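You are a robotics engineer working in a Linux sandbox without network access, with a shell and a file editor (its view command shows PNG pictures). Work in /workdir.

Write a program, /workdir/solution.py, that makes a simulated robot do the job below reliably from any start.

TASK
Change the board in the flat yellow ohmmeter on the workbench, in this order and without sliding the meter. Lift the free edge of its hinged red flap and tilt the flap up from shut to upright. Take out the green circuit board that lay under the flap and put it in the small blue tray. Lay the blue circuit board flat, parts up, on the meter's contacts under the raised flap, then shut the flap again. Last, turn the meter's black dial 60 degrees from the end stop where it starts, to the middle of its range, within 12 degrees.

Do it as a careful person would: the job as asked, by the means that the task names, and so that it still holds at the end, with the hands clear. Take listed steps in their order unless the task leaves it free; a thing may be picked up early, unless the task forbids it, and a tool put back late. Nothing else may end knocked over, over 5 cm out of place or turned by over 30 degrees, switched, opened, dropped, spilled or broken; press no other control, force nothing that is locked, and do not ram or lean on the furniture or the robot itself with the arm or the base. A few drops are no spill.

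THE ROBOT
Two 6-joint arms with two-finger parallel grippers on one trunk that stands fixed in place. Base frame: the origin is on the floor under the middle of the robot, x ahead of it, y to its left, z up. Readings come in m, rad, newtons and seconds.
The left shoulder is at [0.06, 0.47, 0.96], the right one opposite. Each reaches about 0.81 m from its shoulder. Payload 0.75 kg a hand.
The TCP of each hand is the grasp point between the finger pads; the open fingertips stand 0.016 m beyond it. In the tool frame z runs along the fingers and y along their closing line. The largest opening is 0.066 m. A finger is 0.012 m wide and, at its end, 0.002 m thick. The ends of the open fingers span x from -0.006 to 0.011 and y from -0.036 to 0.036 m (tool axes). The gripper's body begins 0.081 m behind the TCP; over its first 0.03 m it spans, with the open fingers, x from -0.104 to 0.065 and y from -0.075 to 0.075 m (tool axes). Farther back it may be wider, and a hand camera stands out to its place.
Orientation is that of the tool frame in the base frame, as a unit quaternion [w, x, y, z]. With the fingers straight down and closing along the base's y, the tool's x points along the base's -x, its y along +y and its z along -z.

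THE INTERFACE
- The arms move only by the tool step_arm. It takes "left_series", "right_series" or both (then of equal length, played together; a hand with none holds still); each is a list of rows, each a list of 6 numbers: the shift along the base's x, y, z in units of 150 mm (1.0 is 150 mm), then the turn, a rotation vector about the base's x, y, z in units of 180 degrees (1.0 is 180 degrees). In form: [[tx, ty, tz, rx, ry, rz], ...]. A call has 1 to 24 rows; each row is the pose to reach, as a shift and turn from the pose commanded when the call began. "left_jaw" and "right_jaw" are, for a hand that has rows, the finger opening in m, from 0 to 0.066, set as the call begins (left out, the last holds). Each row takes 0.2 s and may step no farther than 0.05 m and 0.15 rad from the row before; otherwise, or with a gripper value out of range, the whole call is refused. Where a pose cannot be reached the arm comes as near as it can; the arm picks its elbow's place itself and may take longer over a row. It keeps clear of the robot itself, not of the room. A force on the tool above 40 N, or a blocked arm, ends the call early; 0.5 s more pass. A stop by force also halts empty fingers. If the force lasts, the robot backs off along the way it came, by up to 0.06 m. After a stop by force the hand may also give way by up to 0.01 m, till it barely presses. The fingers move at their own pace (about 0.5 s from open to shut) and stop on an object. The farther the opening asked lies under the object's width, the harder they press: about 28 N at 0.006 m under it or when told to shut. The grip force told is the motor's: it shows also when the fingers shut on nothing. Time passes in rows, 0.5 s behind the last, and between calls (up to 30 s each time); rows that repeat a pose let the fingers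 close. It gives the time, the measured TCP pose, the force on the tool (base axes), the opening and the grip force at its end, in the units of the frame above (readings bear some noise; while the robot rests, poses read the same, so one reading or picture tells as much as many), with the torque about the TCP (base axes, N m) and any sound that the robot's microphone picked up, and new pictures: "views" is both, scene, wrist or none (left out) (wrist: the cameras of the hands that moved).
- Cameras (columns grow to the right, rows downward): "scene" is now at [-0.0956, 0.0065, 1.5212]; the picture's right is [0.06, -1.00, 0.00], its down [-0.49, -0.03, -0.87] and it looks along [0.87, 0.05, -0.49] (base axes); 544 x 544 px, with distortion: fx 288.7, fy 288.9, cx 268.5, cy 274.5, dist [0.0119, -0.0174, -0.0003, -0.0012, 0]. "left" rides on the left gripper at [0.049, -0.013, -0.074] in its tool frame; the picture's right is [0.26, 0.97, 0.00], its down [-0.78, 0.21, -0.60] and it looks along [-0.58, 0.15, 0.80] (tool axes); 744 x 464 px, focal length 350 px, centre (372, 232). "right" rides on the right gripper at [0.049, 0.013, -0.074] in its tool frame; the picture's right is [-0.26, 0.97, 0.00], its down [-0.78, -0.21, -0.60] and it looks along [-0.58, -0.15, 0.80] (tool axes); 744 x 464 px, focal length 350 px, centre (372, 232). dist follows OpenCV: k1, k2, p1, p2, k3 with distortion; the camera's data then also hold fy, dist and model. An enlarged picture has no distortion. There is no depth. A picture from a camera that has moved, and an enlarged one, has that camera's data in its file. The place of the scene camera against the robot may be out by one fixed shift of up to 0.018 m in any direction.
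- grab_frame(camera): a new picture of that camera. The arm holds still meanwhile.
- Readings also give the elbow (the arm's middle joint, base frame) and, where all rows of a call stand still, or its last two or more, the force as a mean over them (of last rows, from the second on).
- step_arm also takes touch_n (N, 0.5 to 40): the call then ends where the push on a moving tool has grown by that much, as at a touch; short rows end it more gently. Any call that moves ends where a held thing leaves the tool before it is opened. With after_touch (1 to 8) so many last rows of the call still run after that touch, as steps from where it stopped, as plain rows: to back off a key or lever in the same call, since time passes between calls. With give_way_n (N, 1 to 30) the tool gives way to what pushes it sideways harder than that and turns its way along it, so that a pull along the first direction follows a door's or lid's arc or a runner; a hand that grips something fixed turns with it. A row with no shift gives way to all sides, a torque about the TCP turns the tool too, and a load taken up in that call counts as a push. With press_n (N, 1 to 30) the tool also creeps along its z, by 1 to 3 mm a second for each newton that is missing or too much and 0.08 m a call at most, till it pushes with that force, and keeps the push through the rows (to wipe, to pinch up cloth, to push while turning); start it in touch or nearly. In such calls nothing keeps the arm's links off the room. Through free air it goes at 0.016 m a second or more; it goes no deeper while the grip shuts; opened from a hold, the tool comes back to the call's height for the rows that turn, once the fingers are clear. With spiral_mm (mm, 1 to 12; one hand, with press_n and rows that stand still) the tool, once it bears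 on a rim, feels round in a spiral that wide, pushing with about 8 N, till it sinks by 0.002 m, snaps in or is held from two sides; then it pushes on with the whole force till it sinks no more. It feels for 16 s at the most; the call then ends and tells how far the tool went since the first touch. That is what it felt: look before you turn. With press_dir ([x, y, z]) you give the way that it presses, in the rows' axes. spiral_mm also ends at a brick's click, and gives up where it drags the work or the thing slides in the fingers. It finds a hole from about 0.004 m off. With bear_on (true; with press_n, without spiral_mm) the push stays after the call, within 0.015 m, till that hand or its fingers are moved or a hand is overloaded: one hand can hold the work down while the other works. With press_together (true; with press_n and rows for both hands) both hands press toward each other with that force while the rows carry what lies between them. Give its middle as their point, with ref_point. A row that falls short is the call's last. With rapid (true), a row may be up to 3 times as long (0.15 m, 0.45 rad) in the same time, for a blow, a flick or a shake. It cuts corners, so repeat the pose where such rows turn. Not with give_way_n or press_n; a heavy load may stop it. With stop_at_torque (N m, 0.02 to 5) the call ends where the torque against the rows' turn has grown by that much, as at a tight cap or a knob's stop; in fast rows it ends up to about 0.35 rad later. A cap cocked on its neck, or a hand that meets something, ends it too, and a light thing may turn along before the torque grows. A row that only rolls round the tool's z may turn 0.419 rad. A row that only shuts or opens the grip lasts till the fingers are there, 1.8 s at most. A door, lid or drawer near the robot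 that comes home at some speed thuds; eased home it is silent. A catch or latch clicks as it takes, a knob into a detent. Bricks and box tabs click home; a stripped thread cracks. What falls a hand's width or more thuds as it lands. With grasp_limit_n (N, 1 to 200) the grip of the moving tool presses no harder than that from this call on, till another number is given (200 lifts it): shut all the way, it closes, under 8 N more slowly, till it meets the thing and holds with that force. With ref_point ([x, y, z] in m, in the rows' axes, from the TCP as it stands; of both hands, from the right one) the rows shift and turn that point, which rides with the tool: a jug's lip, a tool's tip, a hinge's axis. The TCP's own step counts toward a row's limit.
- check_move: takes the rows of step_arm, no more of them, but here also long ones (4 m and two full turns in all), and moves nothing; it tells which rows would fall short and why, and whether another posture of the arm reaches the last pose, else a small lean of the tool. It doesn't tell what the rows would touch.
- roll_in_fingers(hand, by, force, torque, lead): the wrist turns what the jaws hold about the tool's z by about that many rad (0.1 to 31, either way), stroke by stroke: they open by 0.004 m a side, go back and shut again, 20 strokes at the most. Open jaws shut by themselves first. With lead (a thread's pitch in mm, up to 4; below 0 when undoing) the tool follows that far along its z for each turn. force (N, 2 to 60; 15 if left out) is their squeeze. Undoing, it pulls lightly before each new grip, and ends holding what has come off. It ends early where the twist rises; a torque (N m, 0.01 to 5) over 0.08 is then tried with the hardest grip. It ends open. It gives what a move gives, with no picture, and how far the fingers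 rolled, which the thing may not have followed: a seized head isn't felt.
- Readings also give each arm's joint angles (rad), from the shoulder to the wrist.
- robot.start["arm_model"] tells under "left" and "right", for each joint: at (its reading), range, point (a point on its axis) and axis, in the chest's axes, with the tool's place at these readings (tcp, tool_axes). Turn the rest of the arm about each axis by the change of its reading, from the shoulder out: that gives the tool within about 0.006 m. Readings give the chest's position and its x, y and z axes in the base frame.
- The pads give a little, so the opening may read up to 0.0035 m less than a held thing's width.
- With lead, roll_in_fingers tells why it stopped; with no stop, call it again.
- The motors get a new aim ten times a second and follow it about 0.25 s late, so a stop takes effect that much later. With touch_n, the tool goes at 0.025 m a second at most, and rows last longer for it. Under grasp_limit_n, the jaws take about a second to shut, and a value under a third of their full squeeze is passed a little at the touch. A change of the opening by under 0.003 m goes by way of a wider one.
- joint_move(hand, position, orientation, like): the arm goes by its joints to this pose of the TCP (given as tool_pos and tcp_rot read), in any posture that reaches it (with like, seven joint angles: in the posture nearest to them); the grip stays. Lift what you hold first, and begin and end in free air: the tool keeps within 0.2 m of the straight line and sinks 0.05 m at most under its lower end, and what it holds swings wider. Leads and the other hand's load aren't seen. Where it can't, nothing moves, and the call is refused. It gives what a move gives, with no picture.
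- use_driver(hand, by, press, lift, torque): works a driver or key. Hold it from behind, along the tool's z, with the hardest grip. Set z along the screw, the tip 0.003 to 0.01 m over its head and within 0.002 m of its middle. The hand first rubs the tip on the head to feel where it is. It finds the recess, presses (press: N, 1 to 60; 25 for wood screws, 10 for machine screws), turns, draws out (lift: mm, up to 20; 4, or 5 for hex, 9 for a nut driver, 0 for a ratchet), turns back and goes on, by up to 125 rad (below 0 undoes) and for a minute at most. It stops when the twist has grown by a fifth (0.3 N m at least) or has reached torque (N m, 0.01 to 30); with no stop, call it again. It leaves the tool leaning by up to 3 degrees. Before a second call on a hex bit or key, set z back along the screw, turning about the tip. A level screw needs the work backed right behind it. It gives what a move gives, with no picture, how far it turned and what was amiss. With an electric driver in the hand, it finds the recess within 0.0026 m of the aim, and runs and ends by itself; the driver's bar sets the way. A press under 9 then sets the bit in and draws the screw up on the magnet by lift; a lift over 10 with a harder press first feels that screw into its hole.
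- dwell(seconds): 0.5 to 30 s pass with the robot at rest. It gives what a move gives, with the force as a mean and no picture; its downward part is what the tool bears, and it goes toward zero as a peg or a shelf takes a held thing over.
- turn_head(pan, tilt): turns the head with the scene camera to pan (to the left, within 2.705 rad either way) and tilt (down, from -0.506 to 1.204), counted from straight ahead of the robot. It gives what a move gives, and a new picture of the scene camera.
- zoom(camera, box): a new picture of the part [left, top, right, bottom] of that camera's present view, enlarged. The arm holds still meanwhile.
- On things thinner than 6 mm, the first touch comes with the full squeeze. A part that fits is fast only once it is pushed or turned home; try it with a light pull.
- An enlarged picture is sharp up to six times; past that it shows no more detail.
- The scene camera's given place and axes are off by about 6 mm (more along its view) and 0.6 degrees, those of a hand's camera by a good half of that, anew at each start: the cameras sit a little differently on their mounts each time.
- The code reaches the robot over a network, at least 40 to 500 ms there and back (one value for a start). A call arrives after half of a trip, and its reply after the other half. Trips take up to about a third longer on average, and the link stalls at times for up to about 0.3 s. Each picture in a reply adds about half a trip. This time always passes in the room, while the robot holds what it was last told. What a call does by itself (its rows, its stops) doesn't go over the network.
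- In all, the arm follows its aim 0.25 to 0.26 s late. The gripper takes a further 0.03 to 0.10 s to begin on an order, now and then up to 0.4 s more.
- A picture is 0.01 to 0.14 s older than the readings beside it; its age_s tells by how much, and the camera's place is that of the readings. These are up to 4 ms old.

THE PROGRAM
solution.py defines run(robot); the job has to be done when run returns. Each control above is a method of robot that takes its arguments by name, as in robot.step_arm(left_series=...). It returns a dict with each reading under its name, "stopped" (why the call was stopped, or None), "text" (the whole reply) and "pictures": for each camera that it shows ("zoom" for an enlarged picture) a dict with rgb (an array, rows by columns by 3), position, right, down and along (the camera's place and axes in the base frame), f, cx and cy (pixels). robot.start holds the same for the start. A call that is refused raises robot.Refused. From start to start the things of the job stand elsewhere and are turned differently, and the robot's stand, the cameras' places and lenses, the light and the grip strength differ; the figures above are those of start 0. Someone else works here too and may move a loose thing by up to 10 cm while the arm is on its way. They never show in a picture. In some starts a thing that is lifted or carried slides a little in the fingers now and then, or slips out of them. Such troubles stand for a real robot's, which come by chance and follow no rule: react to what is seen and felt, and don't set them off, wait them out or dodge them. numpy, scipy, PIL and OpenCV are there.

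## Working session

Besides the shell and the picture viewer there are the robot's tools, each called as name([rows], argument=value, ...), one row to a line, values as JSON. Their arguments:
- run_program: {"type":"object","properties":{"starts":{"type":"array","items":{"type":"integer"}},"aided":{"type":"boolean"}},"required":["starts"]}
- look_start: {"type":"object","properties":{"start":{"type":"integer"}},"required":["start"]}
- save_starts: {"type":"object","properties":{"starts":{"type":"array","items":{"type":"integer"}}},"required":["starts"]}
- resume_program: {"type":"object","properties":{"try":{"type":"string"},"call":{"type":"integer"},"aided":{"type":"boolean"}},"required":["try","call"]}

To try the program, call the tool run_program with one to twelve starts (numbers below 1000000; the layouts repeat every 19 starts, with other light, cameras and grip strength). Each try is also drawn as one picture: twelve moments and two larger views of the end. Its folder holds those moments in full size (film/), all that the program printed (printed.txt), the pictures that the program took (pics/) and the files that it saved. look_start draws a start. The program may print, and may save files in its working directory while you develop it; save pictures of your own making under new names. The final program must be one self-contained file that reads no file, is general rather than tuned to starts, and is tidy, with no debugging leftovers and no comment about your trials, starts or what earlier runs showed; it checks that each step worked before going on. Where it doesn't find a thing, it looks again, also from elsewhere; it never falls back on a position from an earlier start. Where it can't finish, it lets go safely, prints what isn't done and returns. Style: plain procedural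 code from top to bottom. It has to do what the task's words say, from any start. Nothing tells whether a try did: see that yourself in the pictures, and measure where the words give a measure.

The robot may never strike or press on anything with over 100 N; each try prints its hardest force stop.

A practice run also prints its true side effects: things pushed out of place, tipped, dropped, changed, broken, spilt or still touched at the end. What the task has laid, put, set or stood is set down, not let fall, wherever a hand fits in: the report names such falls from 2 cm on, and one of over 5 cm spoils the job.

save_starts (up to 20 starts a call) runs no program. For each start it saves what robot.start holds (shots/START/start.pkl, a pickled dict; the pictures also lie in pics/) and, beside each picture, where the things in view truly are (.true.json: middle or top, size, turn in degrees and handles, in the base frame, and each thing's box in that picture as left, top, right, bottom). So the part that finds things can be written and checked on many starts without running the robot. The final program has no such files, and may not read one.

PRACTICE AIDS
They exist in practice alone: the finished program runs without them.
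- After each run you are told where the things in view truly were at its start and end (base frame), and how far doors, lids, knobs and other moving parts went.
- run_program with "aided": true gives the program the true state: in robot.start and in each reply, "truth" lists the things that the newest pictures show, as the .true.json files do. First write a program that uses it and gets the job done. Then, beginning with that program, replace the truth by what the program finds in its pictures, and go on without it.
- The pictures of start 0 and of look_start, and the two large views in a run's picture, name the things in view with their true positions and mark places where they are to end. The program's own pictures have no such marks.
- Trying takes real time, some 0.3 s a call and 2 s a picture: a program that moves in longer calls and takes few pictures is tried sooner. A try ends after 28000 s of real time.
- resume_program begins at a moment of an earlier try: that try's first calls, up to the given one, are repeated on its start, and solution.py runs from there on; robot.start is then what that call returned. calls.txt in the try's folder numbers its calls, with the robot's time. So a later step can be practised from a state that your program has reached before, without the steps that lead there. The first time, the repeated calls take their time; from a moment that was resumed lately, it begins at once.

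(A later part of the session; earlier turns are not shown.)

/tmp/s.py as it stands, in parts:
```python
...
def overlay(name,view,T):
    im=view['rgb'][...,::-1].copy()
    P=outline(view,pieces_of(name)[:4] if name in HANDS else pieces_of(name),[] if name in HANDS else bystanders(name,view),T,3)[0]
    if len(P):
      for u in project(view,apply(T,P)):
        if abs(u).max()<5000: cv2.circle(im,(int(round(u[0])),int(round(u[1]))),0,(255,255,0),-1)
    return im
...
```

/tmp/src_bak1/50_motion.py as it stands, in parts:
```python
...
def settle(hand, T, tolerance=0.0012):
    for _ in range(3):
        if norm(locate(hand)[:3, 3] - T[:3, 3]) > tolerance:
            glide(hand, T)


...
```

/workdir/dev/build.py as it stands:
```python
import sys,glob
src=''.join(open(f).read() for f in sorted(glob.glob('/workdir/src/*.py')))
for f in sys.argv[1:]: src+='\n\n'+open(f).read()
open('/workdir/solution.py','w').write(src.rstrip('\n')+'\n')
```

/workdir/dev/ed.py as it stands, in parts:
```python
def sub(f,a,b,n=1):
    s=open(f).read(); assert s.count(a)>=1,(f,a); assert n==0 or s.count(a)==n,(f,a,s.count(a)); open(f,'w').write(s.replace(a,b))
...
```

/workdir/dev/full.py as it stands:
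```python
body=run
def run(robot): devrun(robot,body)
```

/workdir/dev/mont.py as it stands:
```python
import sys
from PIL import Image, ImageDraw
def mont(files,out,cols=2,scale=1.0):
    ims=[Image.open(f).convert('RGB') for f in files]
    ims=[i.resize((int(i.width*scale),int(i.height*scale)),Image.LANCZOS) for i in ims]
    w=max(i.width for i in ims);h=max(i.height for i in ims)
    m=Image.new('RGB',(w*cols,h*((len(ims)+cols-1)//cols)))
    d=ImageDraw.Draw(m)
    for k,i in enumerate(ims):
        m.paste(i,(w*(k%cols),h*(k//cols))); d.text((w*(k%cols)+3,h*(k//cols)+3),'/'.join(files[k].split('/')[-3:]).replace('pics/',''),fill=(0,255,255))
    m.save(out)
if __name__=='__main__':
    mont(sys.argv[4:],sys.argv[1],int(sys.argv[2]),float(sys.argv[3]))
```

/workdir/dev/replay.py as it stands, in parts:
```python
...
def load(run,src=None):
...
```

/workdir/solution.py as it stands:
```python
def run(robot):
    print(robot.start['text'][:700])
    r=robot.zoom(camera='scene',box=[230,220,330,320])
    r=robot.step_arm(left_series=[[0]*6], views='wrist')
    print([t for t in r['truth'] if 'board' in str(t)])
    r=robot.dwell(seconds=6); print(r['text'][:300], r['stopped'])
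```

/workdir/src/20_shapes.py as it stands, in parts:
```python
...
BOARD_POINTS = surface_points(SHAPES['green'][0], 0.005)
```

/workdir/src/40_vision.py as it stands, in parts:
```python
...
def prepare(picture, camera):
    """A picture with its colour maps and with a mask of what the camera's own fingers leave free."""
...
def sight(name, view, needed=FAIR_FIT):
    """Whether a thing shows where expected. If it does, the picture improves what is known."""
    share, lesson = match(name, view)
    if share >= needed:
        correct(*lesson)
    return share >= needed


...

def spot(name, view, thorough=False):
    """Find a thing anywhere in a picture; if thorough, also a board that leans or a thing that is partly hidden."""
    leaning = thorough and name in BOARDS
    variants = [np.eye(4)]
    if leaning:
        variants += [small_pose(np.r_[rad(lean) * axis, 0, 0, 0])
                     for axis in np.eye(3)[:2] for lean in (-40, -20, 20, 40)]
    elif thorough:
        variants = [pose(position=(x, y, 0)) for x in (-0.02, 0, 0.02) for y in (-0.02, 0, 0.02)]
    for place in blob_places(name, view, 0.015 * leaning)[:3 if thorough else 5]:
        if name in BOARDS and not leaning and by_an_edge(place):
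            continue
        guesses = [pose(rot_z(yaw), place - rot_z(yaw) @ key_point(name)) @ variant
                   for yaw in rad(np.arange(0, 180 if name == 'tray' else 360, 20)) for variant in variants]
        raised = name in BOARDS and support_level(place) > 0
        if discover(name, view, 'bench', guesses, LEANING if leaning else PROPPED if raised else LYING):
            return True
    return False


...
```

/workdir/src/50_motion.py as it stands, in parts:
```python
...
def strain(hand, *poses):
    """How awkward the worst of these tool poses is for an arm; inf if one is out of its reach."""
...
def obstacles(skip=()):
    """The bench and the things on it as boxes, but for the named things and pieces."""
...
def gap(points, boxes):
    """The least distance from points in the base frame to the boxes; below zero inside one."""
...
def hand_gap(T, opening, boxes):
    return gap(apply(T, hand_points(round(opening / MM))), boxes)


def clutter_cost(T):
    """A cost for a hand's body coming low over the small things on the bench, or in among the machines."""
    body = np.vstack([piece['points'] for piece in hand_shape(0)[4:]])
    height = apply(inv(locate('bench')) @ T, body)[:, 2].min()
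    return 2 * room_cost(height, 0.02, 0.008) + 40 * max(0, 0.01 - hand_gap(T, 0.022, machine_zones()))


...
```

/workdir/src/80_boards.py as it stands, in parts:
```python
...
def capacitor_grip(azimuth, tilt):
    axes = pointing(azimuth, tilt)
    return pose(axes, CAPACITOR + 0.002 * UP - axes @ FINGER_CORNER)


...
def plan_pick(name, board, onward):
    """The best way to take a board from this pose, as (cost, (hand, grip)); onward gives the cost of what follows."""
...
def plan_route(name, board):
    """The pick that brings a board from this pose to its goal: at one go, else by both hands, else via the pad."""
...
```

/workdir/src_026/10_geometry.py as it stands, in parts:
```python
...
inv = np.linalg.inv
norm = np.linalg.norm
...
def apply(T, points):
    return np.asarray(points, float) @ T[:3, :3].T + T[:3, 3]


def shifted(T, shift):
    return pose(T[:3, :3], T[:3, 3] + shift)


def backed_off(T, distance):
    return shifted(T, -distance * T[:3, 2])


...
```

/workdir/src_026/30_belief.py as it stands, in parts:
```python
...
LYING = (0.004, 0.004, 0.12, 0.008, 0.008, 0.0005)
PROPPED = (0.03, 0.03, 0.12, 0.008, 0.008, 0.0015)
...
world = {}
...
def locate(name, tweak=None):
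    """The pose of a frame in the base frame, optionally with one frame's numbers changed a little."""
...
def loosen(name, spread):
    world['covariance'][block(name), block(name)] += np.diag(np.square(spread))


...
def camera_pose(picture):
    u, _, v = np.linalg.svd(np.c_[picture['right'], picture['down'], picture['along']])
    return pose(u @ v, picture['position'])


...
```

resume_program(try="026_start204", call=50, aided=true)

```text
start 204: the program ran to its end; ended at 124 s after 3 calls; force stops 0; side effects: board1 is still touched; picture: runs/030_start204/film.png
truly, at the start (base frame, m): ohmmeter clamp middle [0.6, -0.129, 0.871], turned to -0.0 degrees (shut 0.0, open 100.0); circuit board middle [0.608, -0.129, 0.84], turned 90.0 degrees; parts tray middle [0.596, 0.098, 0.812], turned 93.0 degrees; circuit board middle [0.652, -0.236, 0.806], turned 0.0 degrees; ohmmeter contacts top [0.608, -0.129, 0.834], turned -90.0 degrees; ohmmeter range dial middle [0.586, -0.034, 0.846], turned to -0.0 degrees (shut 0.0, open 120.0); battery middle [0.59, -0.299, 0.807], turned 180.0 degrees; ohmmeter middle [0.608, -0.079, 0.833], turned -90.0 degrees
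truly, at the end (base frame, m): ohmmeter clamp middle [0.659, -0.129, 0.926], turned to 92.3 degrees (shut 0.0, open 100.0); circuit board middle [0.577, -0.041, 0.869], turned 120.0 degrees; parts tray middle [0.596, 0.098, 0.812], turned 93.0 degrees; circuit board middle [0.652, -0.236, 0.806], turned 0.0 degrees; ohmmeter contacts top [0.608, -0.129, 0.834], turned -90.0 degrees; ohmmeter range dial middle [0.586, -0.034, 0.846], turned to 0.0 degrees (shut 0.0, open 120.0); ohmmeter middle [0.608, -0.079, 0.833], turned -90.0 degrees; battery middle [0.59, -0.299, 0.807], turned 180.0 degrees; pillar drill chuck guard middle [0.827, -0.074, 0.966], turned to 0.0 degrees (shut 0.0, open 120.0); pillar drill chuck middle [0.87, -0.07, 0.957], turned to 0.0 degrees (shut 0.0, open 360.0); pillar drill quill middle [0.87, -0.07, 1.038], slid to -0.0 (shut 0.0, open 0.06); solder wire dispenser middle [0.848, -0.3, 0.806], turned -90.0 degrees; pillar drill feed lever middle [0.882, -0.123, 1.15], turned to -0.0 degrees (shut 0.0, open 90.0); disc sander switch middle [0.875, 0.202, 0.86], turned to -0.0 degrees (shut 0.0, open 50.0); printed bracket middle [0.67, 0.35, 0.819], turned 100.0 degrees; workshop bench second drawer middle [0.745, 0.29, 0.698], slid to 0.0 (shut 0.0, open 0.33)
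truly, parts that move: ohmmeter clamp turns from 0 (shut) to 100 (open) degrees: -0 at the start, -0 to 92.3 on the way, 92.3 at the end; ohmmeter range dial turns from 0 (shut) to 120 (open) degrees: -0 at the start, -0 to -0 on the way, 0 at the end; pillar drill chuck guard turns from 0 (shut) to 120 (open) degrees: 0 at the start, 0 to 0 on the way, 0 at the end; pillar drill chuck turns from 0 (shut) to 360 (open) degrees: 0 at the start, 0 to 0 on the way, 0 at the end; pillar drill quill slides from 0 (shut) to 60 (open) mm: -0 at the start, -0 to -0 on the way, -0 at the end; disc sander switch turns from 0 (shut) to 50 (open) degrees: -0 at the start, -0 to -0 on the way, -0 at the end; workshop bench second drawer slides from 0 (shut) to 330 (open) mm: 0 at the start, 0 to 0 on the way, 0 at the end; pillar drill feed lever turns from 0 (shut) to 90 (open) degrees: -0 at the start, -0 to -0 on the way, -0 at the end
clock: 116.5
left_tool_pos: [0.5622, -0.0239, 0.8718]
left_tcp_rot: [0.35, 0.478, 0.782, -0.195]
left_contact_force: [-4.8, 3.8, 3.1]
left_mean force: [-5.01, 3.99, 2.7]
left_moment: [0.17, 0.15, -0.1]
left_opening: 0.0491
left_grasp_force: 25.1
left_joint angles: [0.705, 0.932, 0.0, 0.92, 0.497, 0.553, -0.717]
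left_elbow: [0.2731, 0.291, 1.0889]
right_tool_pos: [0.5736, -0.0856, 0.9321]
right_tcp_rot: [0.286, -0.381, 0.868, 0.139]
right_contact_force: [0.3, 0.5, -6.0]
right_mean force: [6.92, 5.15, -5.41]
right_moment: [0.22, -0.25, -0.07]
right_opening: 0.0217
right_grasp_force: 0.0
right_joint angles: [0.592, 0.668, 0.0, 1.129, 0.246, 0.731, -0.367]
right_elbow: [0.2547, -0.3419, 1.1607]

[{'name': 'circuit board', 'centre': [0.577, -0.04, 0.87], 'size': [0.07, 0.05, 0.013], 'yaw': 120.0, 'tilt': 0, 'foot_top_z': [0.863, 0.877]}, {'name': 'circuit board', 'centre': [0.652, -0.236, 0.806], 'size': [0.07, 0.05, 0.013], 'yaw': 0.0, 'tilt': 0, 'foot_top_z': [0.8, 0.813]}]
clock: 124.1
left_tool_pos: [0.5622, -0.0237, 0.8708]
left_tcp_rot: [0.35, 0.477, 0.782, -0.194]
left_contact_force: [-3.5, 3.6, 2.9]
left_mean force: [-4.17, 3.56, 2.65]
left_moment: [0.13, 0.12, -0.07]
left_opening: 0.0491
left_grasp_force: 24.9
left_joint angles: [0.705, 0.935, 0.0, 0.918, 0.499, None
```

```bash
cd /workdir && python3 dev/final.py >/dev/null; ls runs/030_start204/pics | tail; python3 dev/mont.py /tmp/m1.png 2 1.0 $(ls runs/030_start204/pics/*zoom.png | tail -1) $(ls runs/030_start204/pics/*left.png | tail -1)
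```

```text
066_left.json
066_left.png
068_zoom.json
068_zoom.png
069_left.json
069_left.png
```

View /tmp/m1.png

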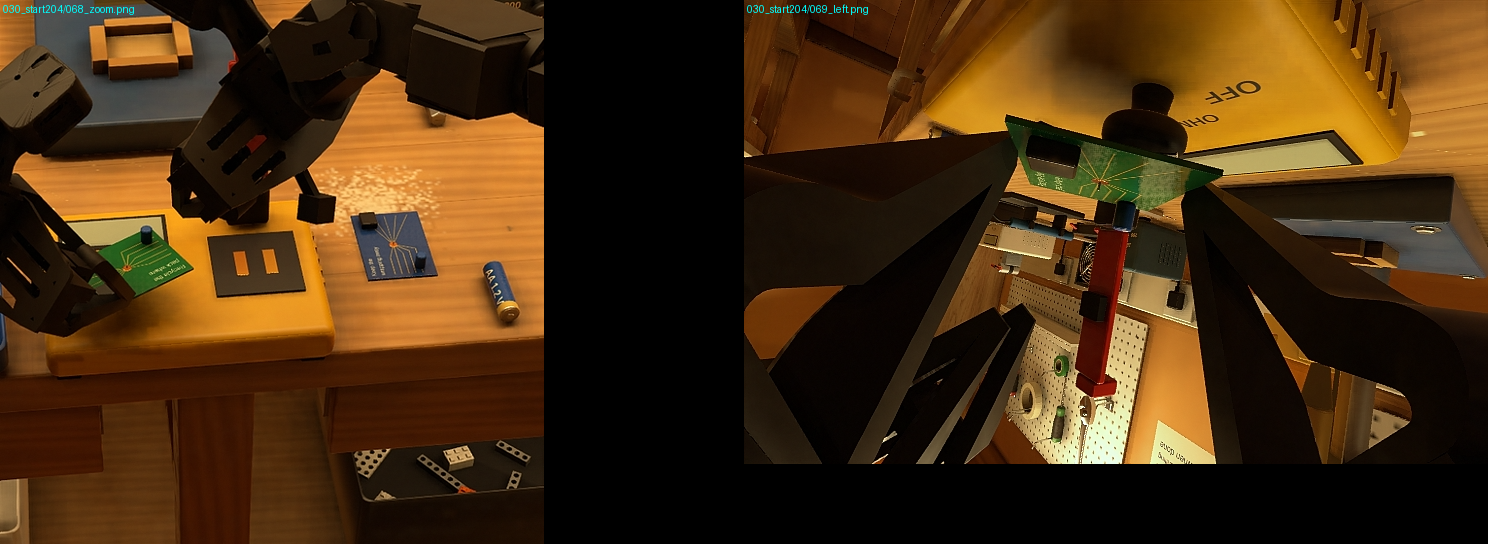

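```bash
cd /workdir && cat runs/026_start204/pics/077_zoom.json; cat > dev/c8.py <<'E'
exec(open('dev/lib.py').read())
import json
from PIL import Image
def pic(p):
    d=json.load(open(p+'.json')); d['rgb']=np.array(Image.open(p+'.png').convert('RGB')); return d
n,w=pickle.load(open('runs/029_start204/snap_b.pkl','rb')); world.update(w)
P=pic('runs/026_start204/pics/077_zoom')
print({k:v for k,v in P.items() if k!='rgb'})
E
python3 dev/c8.py
```

```text
{"position": [-0.1082, -0.0103, 1.494], "right": [-0.1039, -0.9946, 0.0], "down": [-0.6899, 0.0721, -0.7203], "along": [0.7164, -0.0748, -0.6937], "f": 1611.2, "cx": 470.8, "cy": 275.4, "age_s": 0.015}{'position': [-0.1082, -0.0103, 1.494], 'right': [-0.1039, -0.9946, 0.0], 'down': [-0.6899, 0.0721, -0.7203], 'along': [0.7164, -0.0748, -0.6937], 'f': 1611.2, 'cx': 470.8, 'cy': 275.4, 'age_s': 0.015}
```

```bash
cd /workdir && cat >> dev/c8.py <<'E'
world['pose']['head']=camera_pose(P); loosen('scene camera',(0.003,)*3+(0.004,)*3)
view=prepare(P,'scene')
print(sight('meter',view), sight('tray',view))
print(spot('green',view)); t=time.time(); print(spot('green',view,True), time.time()-t)
np.set_printoptions(precision=3)
T=locate('green'); print(T, np.degrees(np.arccos(T[2,2])))
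print('meter',locate('meter')[:3,3],'tray',locate('tray')[:3,3])
cv2.imwrite('/tmp/a.png',overlay('green',view,inv(locate('scene camera'))@T,2)[250:900,200:900])
def trace(*a): pass
print(plan_route('green',T))
for name,f in (('any',lambda h,g:0),):
    print(name,plan_pick('green',T,f))
boxes=obstacles(skip=('green','bench','pad'))
R=[]
for hand,az,tilt in itertools.product(HANDS,range(0,360,10),range(5,80,5)):
    g=capacitor_grip(rad(az),rad(tilt)); X=T@g
    s=strain(hand,X,backed_off(X,0.05),shifted(X,0.03*UP))
    if s<np.inf: R.append((round(hand_gap(X,0.022,boxes)*1000,1),hand,az,tilt,round(s,1)))
print(sorted(R)[::-1][:15])
pickle.dump((0,dict(world)),open('cases/w204.pkl','wb'))
E
python3 dev/c8.py
```

```text
{'position': [-0.1082, -0.0103, 1.494], 'right': [-0.1039, -0.9946, 0.0], 'down': [-0.6899, 0.0721, -0.7203], 'along': [0.7164, -0.0748, -0.6937], 'f': 1611.2, 'cx': 470.8, 'cy': 275.4, 'age_s': 0.015}
  meter  scene camera  share 0.93 surprise 0.2 [ 0.8  0.4  0.1 -0.2  0.2  0.1]
  tray   scene camera  share 0.71 surprise 1.1 [-1.2  1.2  2.   0.6 -0.4 -0.7]
True True
False
  green  scene camera  share 0.78 surprise 1.7 [-246.7    5.4   -6.1    8.7    7.1   -4.3]
True 19.842861652374268
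[[ 1.     0.01   0.007  0.611]
 [-0.011  0.586  0.81   0.028]
 [ 0.004 -0.81   0.586  0.809]
 [ 0.     0.     0.     1.   ]] 54.11170169311072
meter [ 0.61  -0.079  0.802] tray [0.598 0.099 0.802]
(inf, None)
any (inf, None)
[(np.float64(-1.6), 'left', 40, 35, np.float64(1.0)), (np.float64(-1.7), 'left', 40, 40, np.float64(0.8)), (np.float64(-1.7), 'left', 30, 65, np.float64(0.1)), (np.float64(-1.7), 'left', 30, 55, np.float64(0.0)), (np.float64(-1.7), 'left', 20, 55, np.float64(0.6)), (np.float64(-1.8), 'left', 330, 40, 0.0), (np.float64(-1.8), 'left', 30, 45, np.float64(0.3)), (np.float64(-1.8), 'left', 30, 30, np.float64(0.1)), (np.float64(-1.8), 'left', 20, 50, np.float64(1.8)), (np.float64(-1.8), 'left', 10, 20, np.float64(0.3)), (np.float64(-1.8), 'left', 0, 65, 0.0), (np.float64(-1.8), 'left', 0, 60, np.float64(0.0)), (np.float64(-1.8), 'left', 0, 25, 0.0), (np.float64(-1.9), 'left', 350, 70, 0.0), (np.float64(-1.9), 'left', 350, 40, np.float64(0.3))]
```

View /tmp/a.png

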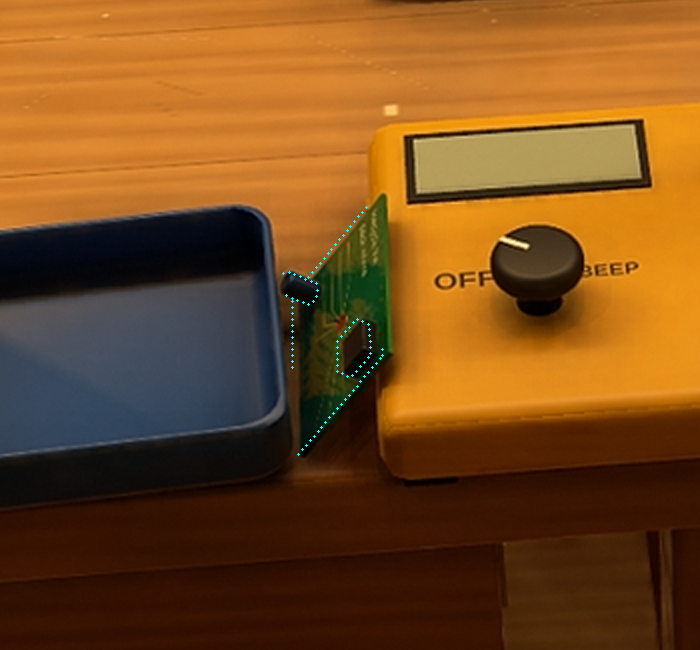

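```bash
cd /workdir && cat > dev/c9.py <<'E'
exec(open('dev/lib.py').read())
def trace(*a): pass
n,w=pickle.load(open('cases/w204.pkl','rb')); world.update(w)
np.set_printoptions(precision=3)
T=locate('green'); ray=T[:3,3]-locate('scene camera')[:3,3]; ray/=norm(ray)
boxes=obstacles(skip=('green',))
for s in np.arange(-0.04,0.001,0.004): print(round(s,3), round(1000*gap(apply(shifted(T,s*ray),BOARD_POINTS),boxes),1), apply(shifted(T,s*ray),(0,0,0.0065)))
T=shifted(T,-0.019*ray)
print(plan_route('green',T))
boxes=obstacles(skip=('green','bench','pad'))
R=[]
for hand,az,tilt in itertools.product(HANDS,range(0,360,10),range(5,80,5)):
    g=capacitor_grip(rad(az),rad(tilt)); X=T@g
    s=strain(hand,X,backed_off(X,0.05),shifted(X,0.03*UP))
    if s<np.inf: R.append((round(float(hand_gap(X,0.022,boxes))*1000,1),hand,az,tilt,round(float(s),1),round(float(hand_gap(shifted(X,0.004*T[:3,2]),0.016,boxes))*1000,1),float(clutter_cost(X))))
for r in sorted(R)[::-1][:10]: print(r)
E
python3 dev/c9.py
```

```text
-0.04 0.3 [0.582 0.031 0.84 ]
-0.036 0.2 [0.585 0.032 0.837]
-0.032 -1.4 [0.588 0.032 0.835]
-0.028 -1.4 [0.59  0.032 0.832]
-0.024 -1.4 [0.593 0.032 0.829]
-0.02 -1.3 [0.596 0.032 0.826]
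-0.016 -2.6 [0.599 0.033 0.824]
-0.012 -5.3 [0.602 0.033 0.821]
-0.008 -8.1 [0.605 0.033 0.818]
-0.004 -10.9 [0.608 0.033 0.815]
-0.0 -13.6 [0.611 0.033 0.813]
(inf, None)
(-1.4, 'left', 30, 25, 0.0, -1.3, 0.0)
(-1.5, 'left', 50, 25, 5.2, -1.8, 0.0)
(-1.5, 'left', 40, 20, 1.7, -1.7, 0.0)
(-1.6, 'left', 350, 45, 0.2, -1.7, inf)
(-1.6, 'left', 350, 30, 0.0, -1.9, inf)
(-1.6, 'left', 330, 30, 0.0, -2.0, inf)
(-1.6, 'left', 40, 50, 0.2, -1.9, 0.0)
(-1.6, 'left', 30, 50, 0.1, -1.9, 0.0)
(-1.7, 'left', 350, 75, 0.0, -2.0, inf)
(-1.7, 'left', 330, 50, 0.0, -1.8, inf)
```

```bash
cd /workdir && cat dev/ed.py; ls cases; head -30 dev/c7.py
```

```text
def sub(f,a,b,n=1):
    s=open(f).read(); assert s.count(a)>=1,(f,a); assert n==0 or s.count(a)==n,(f,a,s.count(a)); open(f,'w').write(s.replace(a,b))
def redef(f,name,new):
    s=open(f).read(); i=s.index('\ndef %s('%name)+1; j=s.find('\n\n\n',i)
    if j<0: j=len(s.rstrip('\n'))
    open(f,'w').write(s[:i]+new.strip('\n')+s[j:])
G='src/10_geometry.py'; S='src/20_shapes.py'; B='src/30_belief.py'; V='src/40_vision.py'; M='src/50_motion.py'; K='src/60_looking.py'; F='src/70_flap.py'; D='src/80_boards.py'; X='src/85_dial.py'; R='src/90_run.py'
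016_start64.pkl
016_start65.pkl
016_start66.pkl
016_start67.pkl
018_start88.pkl
019_start92.pkl
c137.pkl
r116.pkl
w116.pkl
w204.pkl
src=open('/workdir/dev/c6.py').read().split("if __name__")[0]; exec(src)
half=int(sys.argv[1]); rows=[]
for k,(c,fit) in enumerate(far_cases()):
    if k%2!=half: continue
    b=climb(fit,base(fit))
    if b[0]<0.6: continue
    Tt=fit[4]@small_pose(b[1]); P=fit[5]+np.diag(np.square([0,0,0,.014,.014,0])); rng=np.random.default_rng(k)
    for i in range(8):
        z=np.linalg.cholesky(P)@rng.normal(size=6)*1.4
        f=(*fit[:4],Tt@inv(small_pose(z)),P)
        r0=fine_fit(*f,rough_fit(*f)[1]); r=fine_fit(*f,rough_fit(*f,140)[1]); r1=rerough(f,r); r2=climb(f,r); r3=climb(f,r1)
        good=lambda r:(r[0]>0.6 and norm(pose_step(inv(Tt)@f[4]@small_pose(r[1]))[3:])<0.004)-(r[0]>0.6 and norm(pose_step(inv(Tt)@f[4]@small_pose(r[1]))[3:])>=0.004)*0.001 if False else (2 if r[0]>0.6 and norm(pose_step(inv(Tt)@f[4]@small_pose(r[1]))[3:])<0.004 else 1 if r[0]>0.6 else 0)
        rows.append([good(x) for x in (r0,r,r1,r2,r3)])
R=np.array(rows); print(len(R),'right',(R==2).sum(0),'accepted wrong',(R==1).sum(0))
```

```bash
cd /workdir && python3 - <<'E'
exec(open('dev/ed.py').read())
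sub(V,'''def spot(name, view, thorough=False):''','''def settle(name, view):
    """One picture tells little of a leaning board's distance, so slide it along the line of sight till it rests."""
    T, boxes = locate(name), obstacles(skip=(name,))
    ray = T[:3, 3] - locate(view['camera'])[:3, 3]
    shifts = np.outer(np.arange(-0.04, 0.041, 0.002), ray / norm(ray))
    shift = min(shifts, key=lambda shift: np.hypot(gap(apply(T, BOARD_POINTS) + shift, boxes), norm(shift) / 15))
    world['pose'][name] = inv(locate('bench')) @ shifted(T, shift)


def spot(name, view, thorough=False):''')
sub(V,'''LEANING if leaning else PROPPED if raised else LYING):
            return True''','''LEANING if leaning else PROPPED if raised else LYING):
            if leaning:
                settle(name, view)
            return True''')
E
grep -n "green\|blue" runs/022_start116/log.txt | head -20 | cut -c1-220; for r in runs/021_*; do echo $r; grep -n "DROP" $r/log.txt | cut -c1-100; done; python3 dev/c8.py | tail -9 | head -6
```

```text
3:[62]   sight green  scene camera  share 0.87 surprise 2.2 [-44.7 327.9  -2.2  -0.    0.6   0.9]
4:[62] state green bench
7:[64]   sight green  left camera   share 0.68 surprise 1.0 [-1.2  0.2 12.3  3.1 -3.3  3.6]
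9:[64] doubt left ('green',) 0.7988444960541965
11:[66]   sight green  left camera   share 0.58 surprise 1.0 [ 2.7  3.7 -5.5 -2.3  0.4  0.2]
13:[66] doubt left ('green',) 0.6425336996177666
16:[69] state green left
18:[70]   sight green  left camera   share 0.54 surprise 1.3 [-30.2  40.5   8.3   0.8  -0.1   1.9]
19:[70]   sight green  left camera   share 0.66 surprise 1.8 [ 11.  -63.5  46.4  -0.3  -3.    0.1]
22:[72]   sight green  left camera   share 0.65 surprise 1.0 [ 5.6  3.5 40.9  0.5 -1.   0.1]
31:[79]   sight green  left camera   share 0.74 surprise 1.5 [-0.4 -3.3  8.3 -2.1 -4.8  0.7]
33:[79] doubt left ('tray', 'green') 0.7075348148313318
34:[79] meter@bench [609 -13 799] y0 t0 tray@bench [665 188 800] y27 t0 green@tray [660 188 804] y-61 t0 blue@bench [ 696 -166  800] y155 t0
35:[79] state blue bench
39:[82]   sight blue   right camera  share 0.89 surprise 0.4 [ 1.6 -1.9 -8.  -1.1 -0.9 -0.4]
41:[82] doubt right ('blue',) 1.1098989537663069
43:[84]   sight blue   right camera  share 0.82 surprise 1.0 [ 0.5 -3.   1.2  0.7  0.5 -1. ]
45:[84] doubt right ('blue',) 0.8473726257384817
48:[87] state blue right
50:[88]   sight blue   right camera  share 0.58 surprise 0.8 [  3.8 -17.  -12.7  -1.5  -0.6   0. ]
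runs/021_start114
68:[53] DROP green left [622.2  42.5 866.1]
128:[87] DROP blue right [ 689.  -215.   817.9]
runs/021_start115
42:[37] DROP green left [301.6 609.5 876.8]
101:[73] DROP blue left [455.7 470.9 859.2]
runs/021_start116
66:[52] DROP green left [650.2 141.4 873.6]
runs/021_start117
67:[52] DROP green left [610.  112.2 840.3]
97:[69] DROP blue right [ 590.2 -139.8  848.9]
runs/021_start118
61:[51] DROP green left [592.8  -9.3 870.3]
121:[86] DROP blue right [ 696.4 -144.9  832.7]
runs/021_start119
66:[52] DROP green left [573.6 -68.8 861.8]
145:[98] DROP blue right [ 685.7 -221.7  861. ]
True 23.8585045337677
[[ 1.     0.01   0.007  0.598]
 [-0.011  0.586  0.81   0.027]
 [ 0.004 -0.81   0.586  0.821]
 [ 0.     0.     0.     1.   ]] 54.11170169311072
meter [ 0.61  -0.079  0.802] tray [0.598 0.099 0.802]
```

```bash
cd /workdir && python3 dev/build.py dev/tail.py dev/full.py
```

```text
(no output)
```

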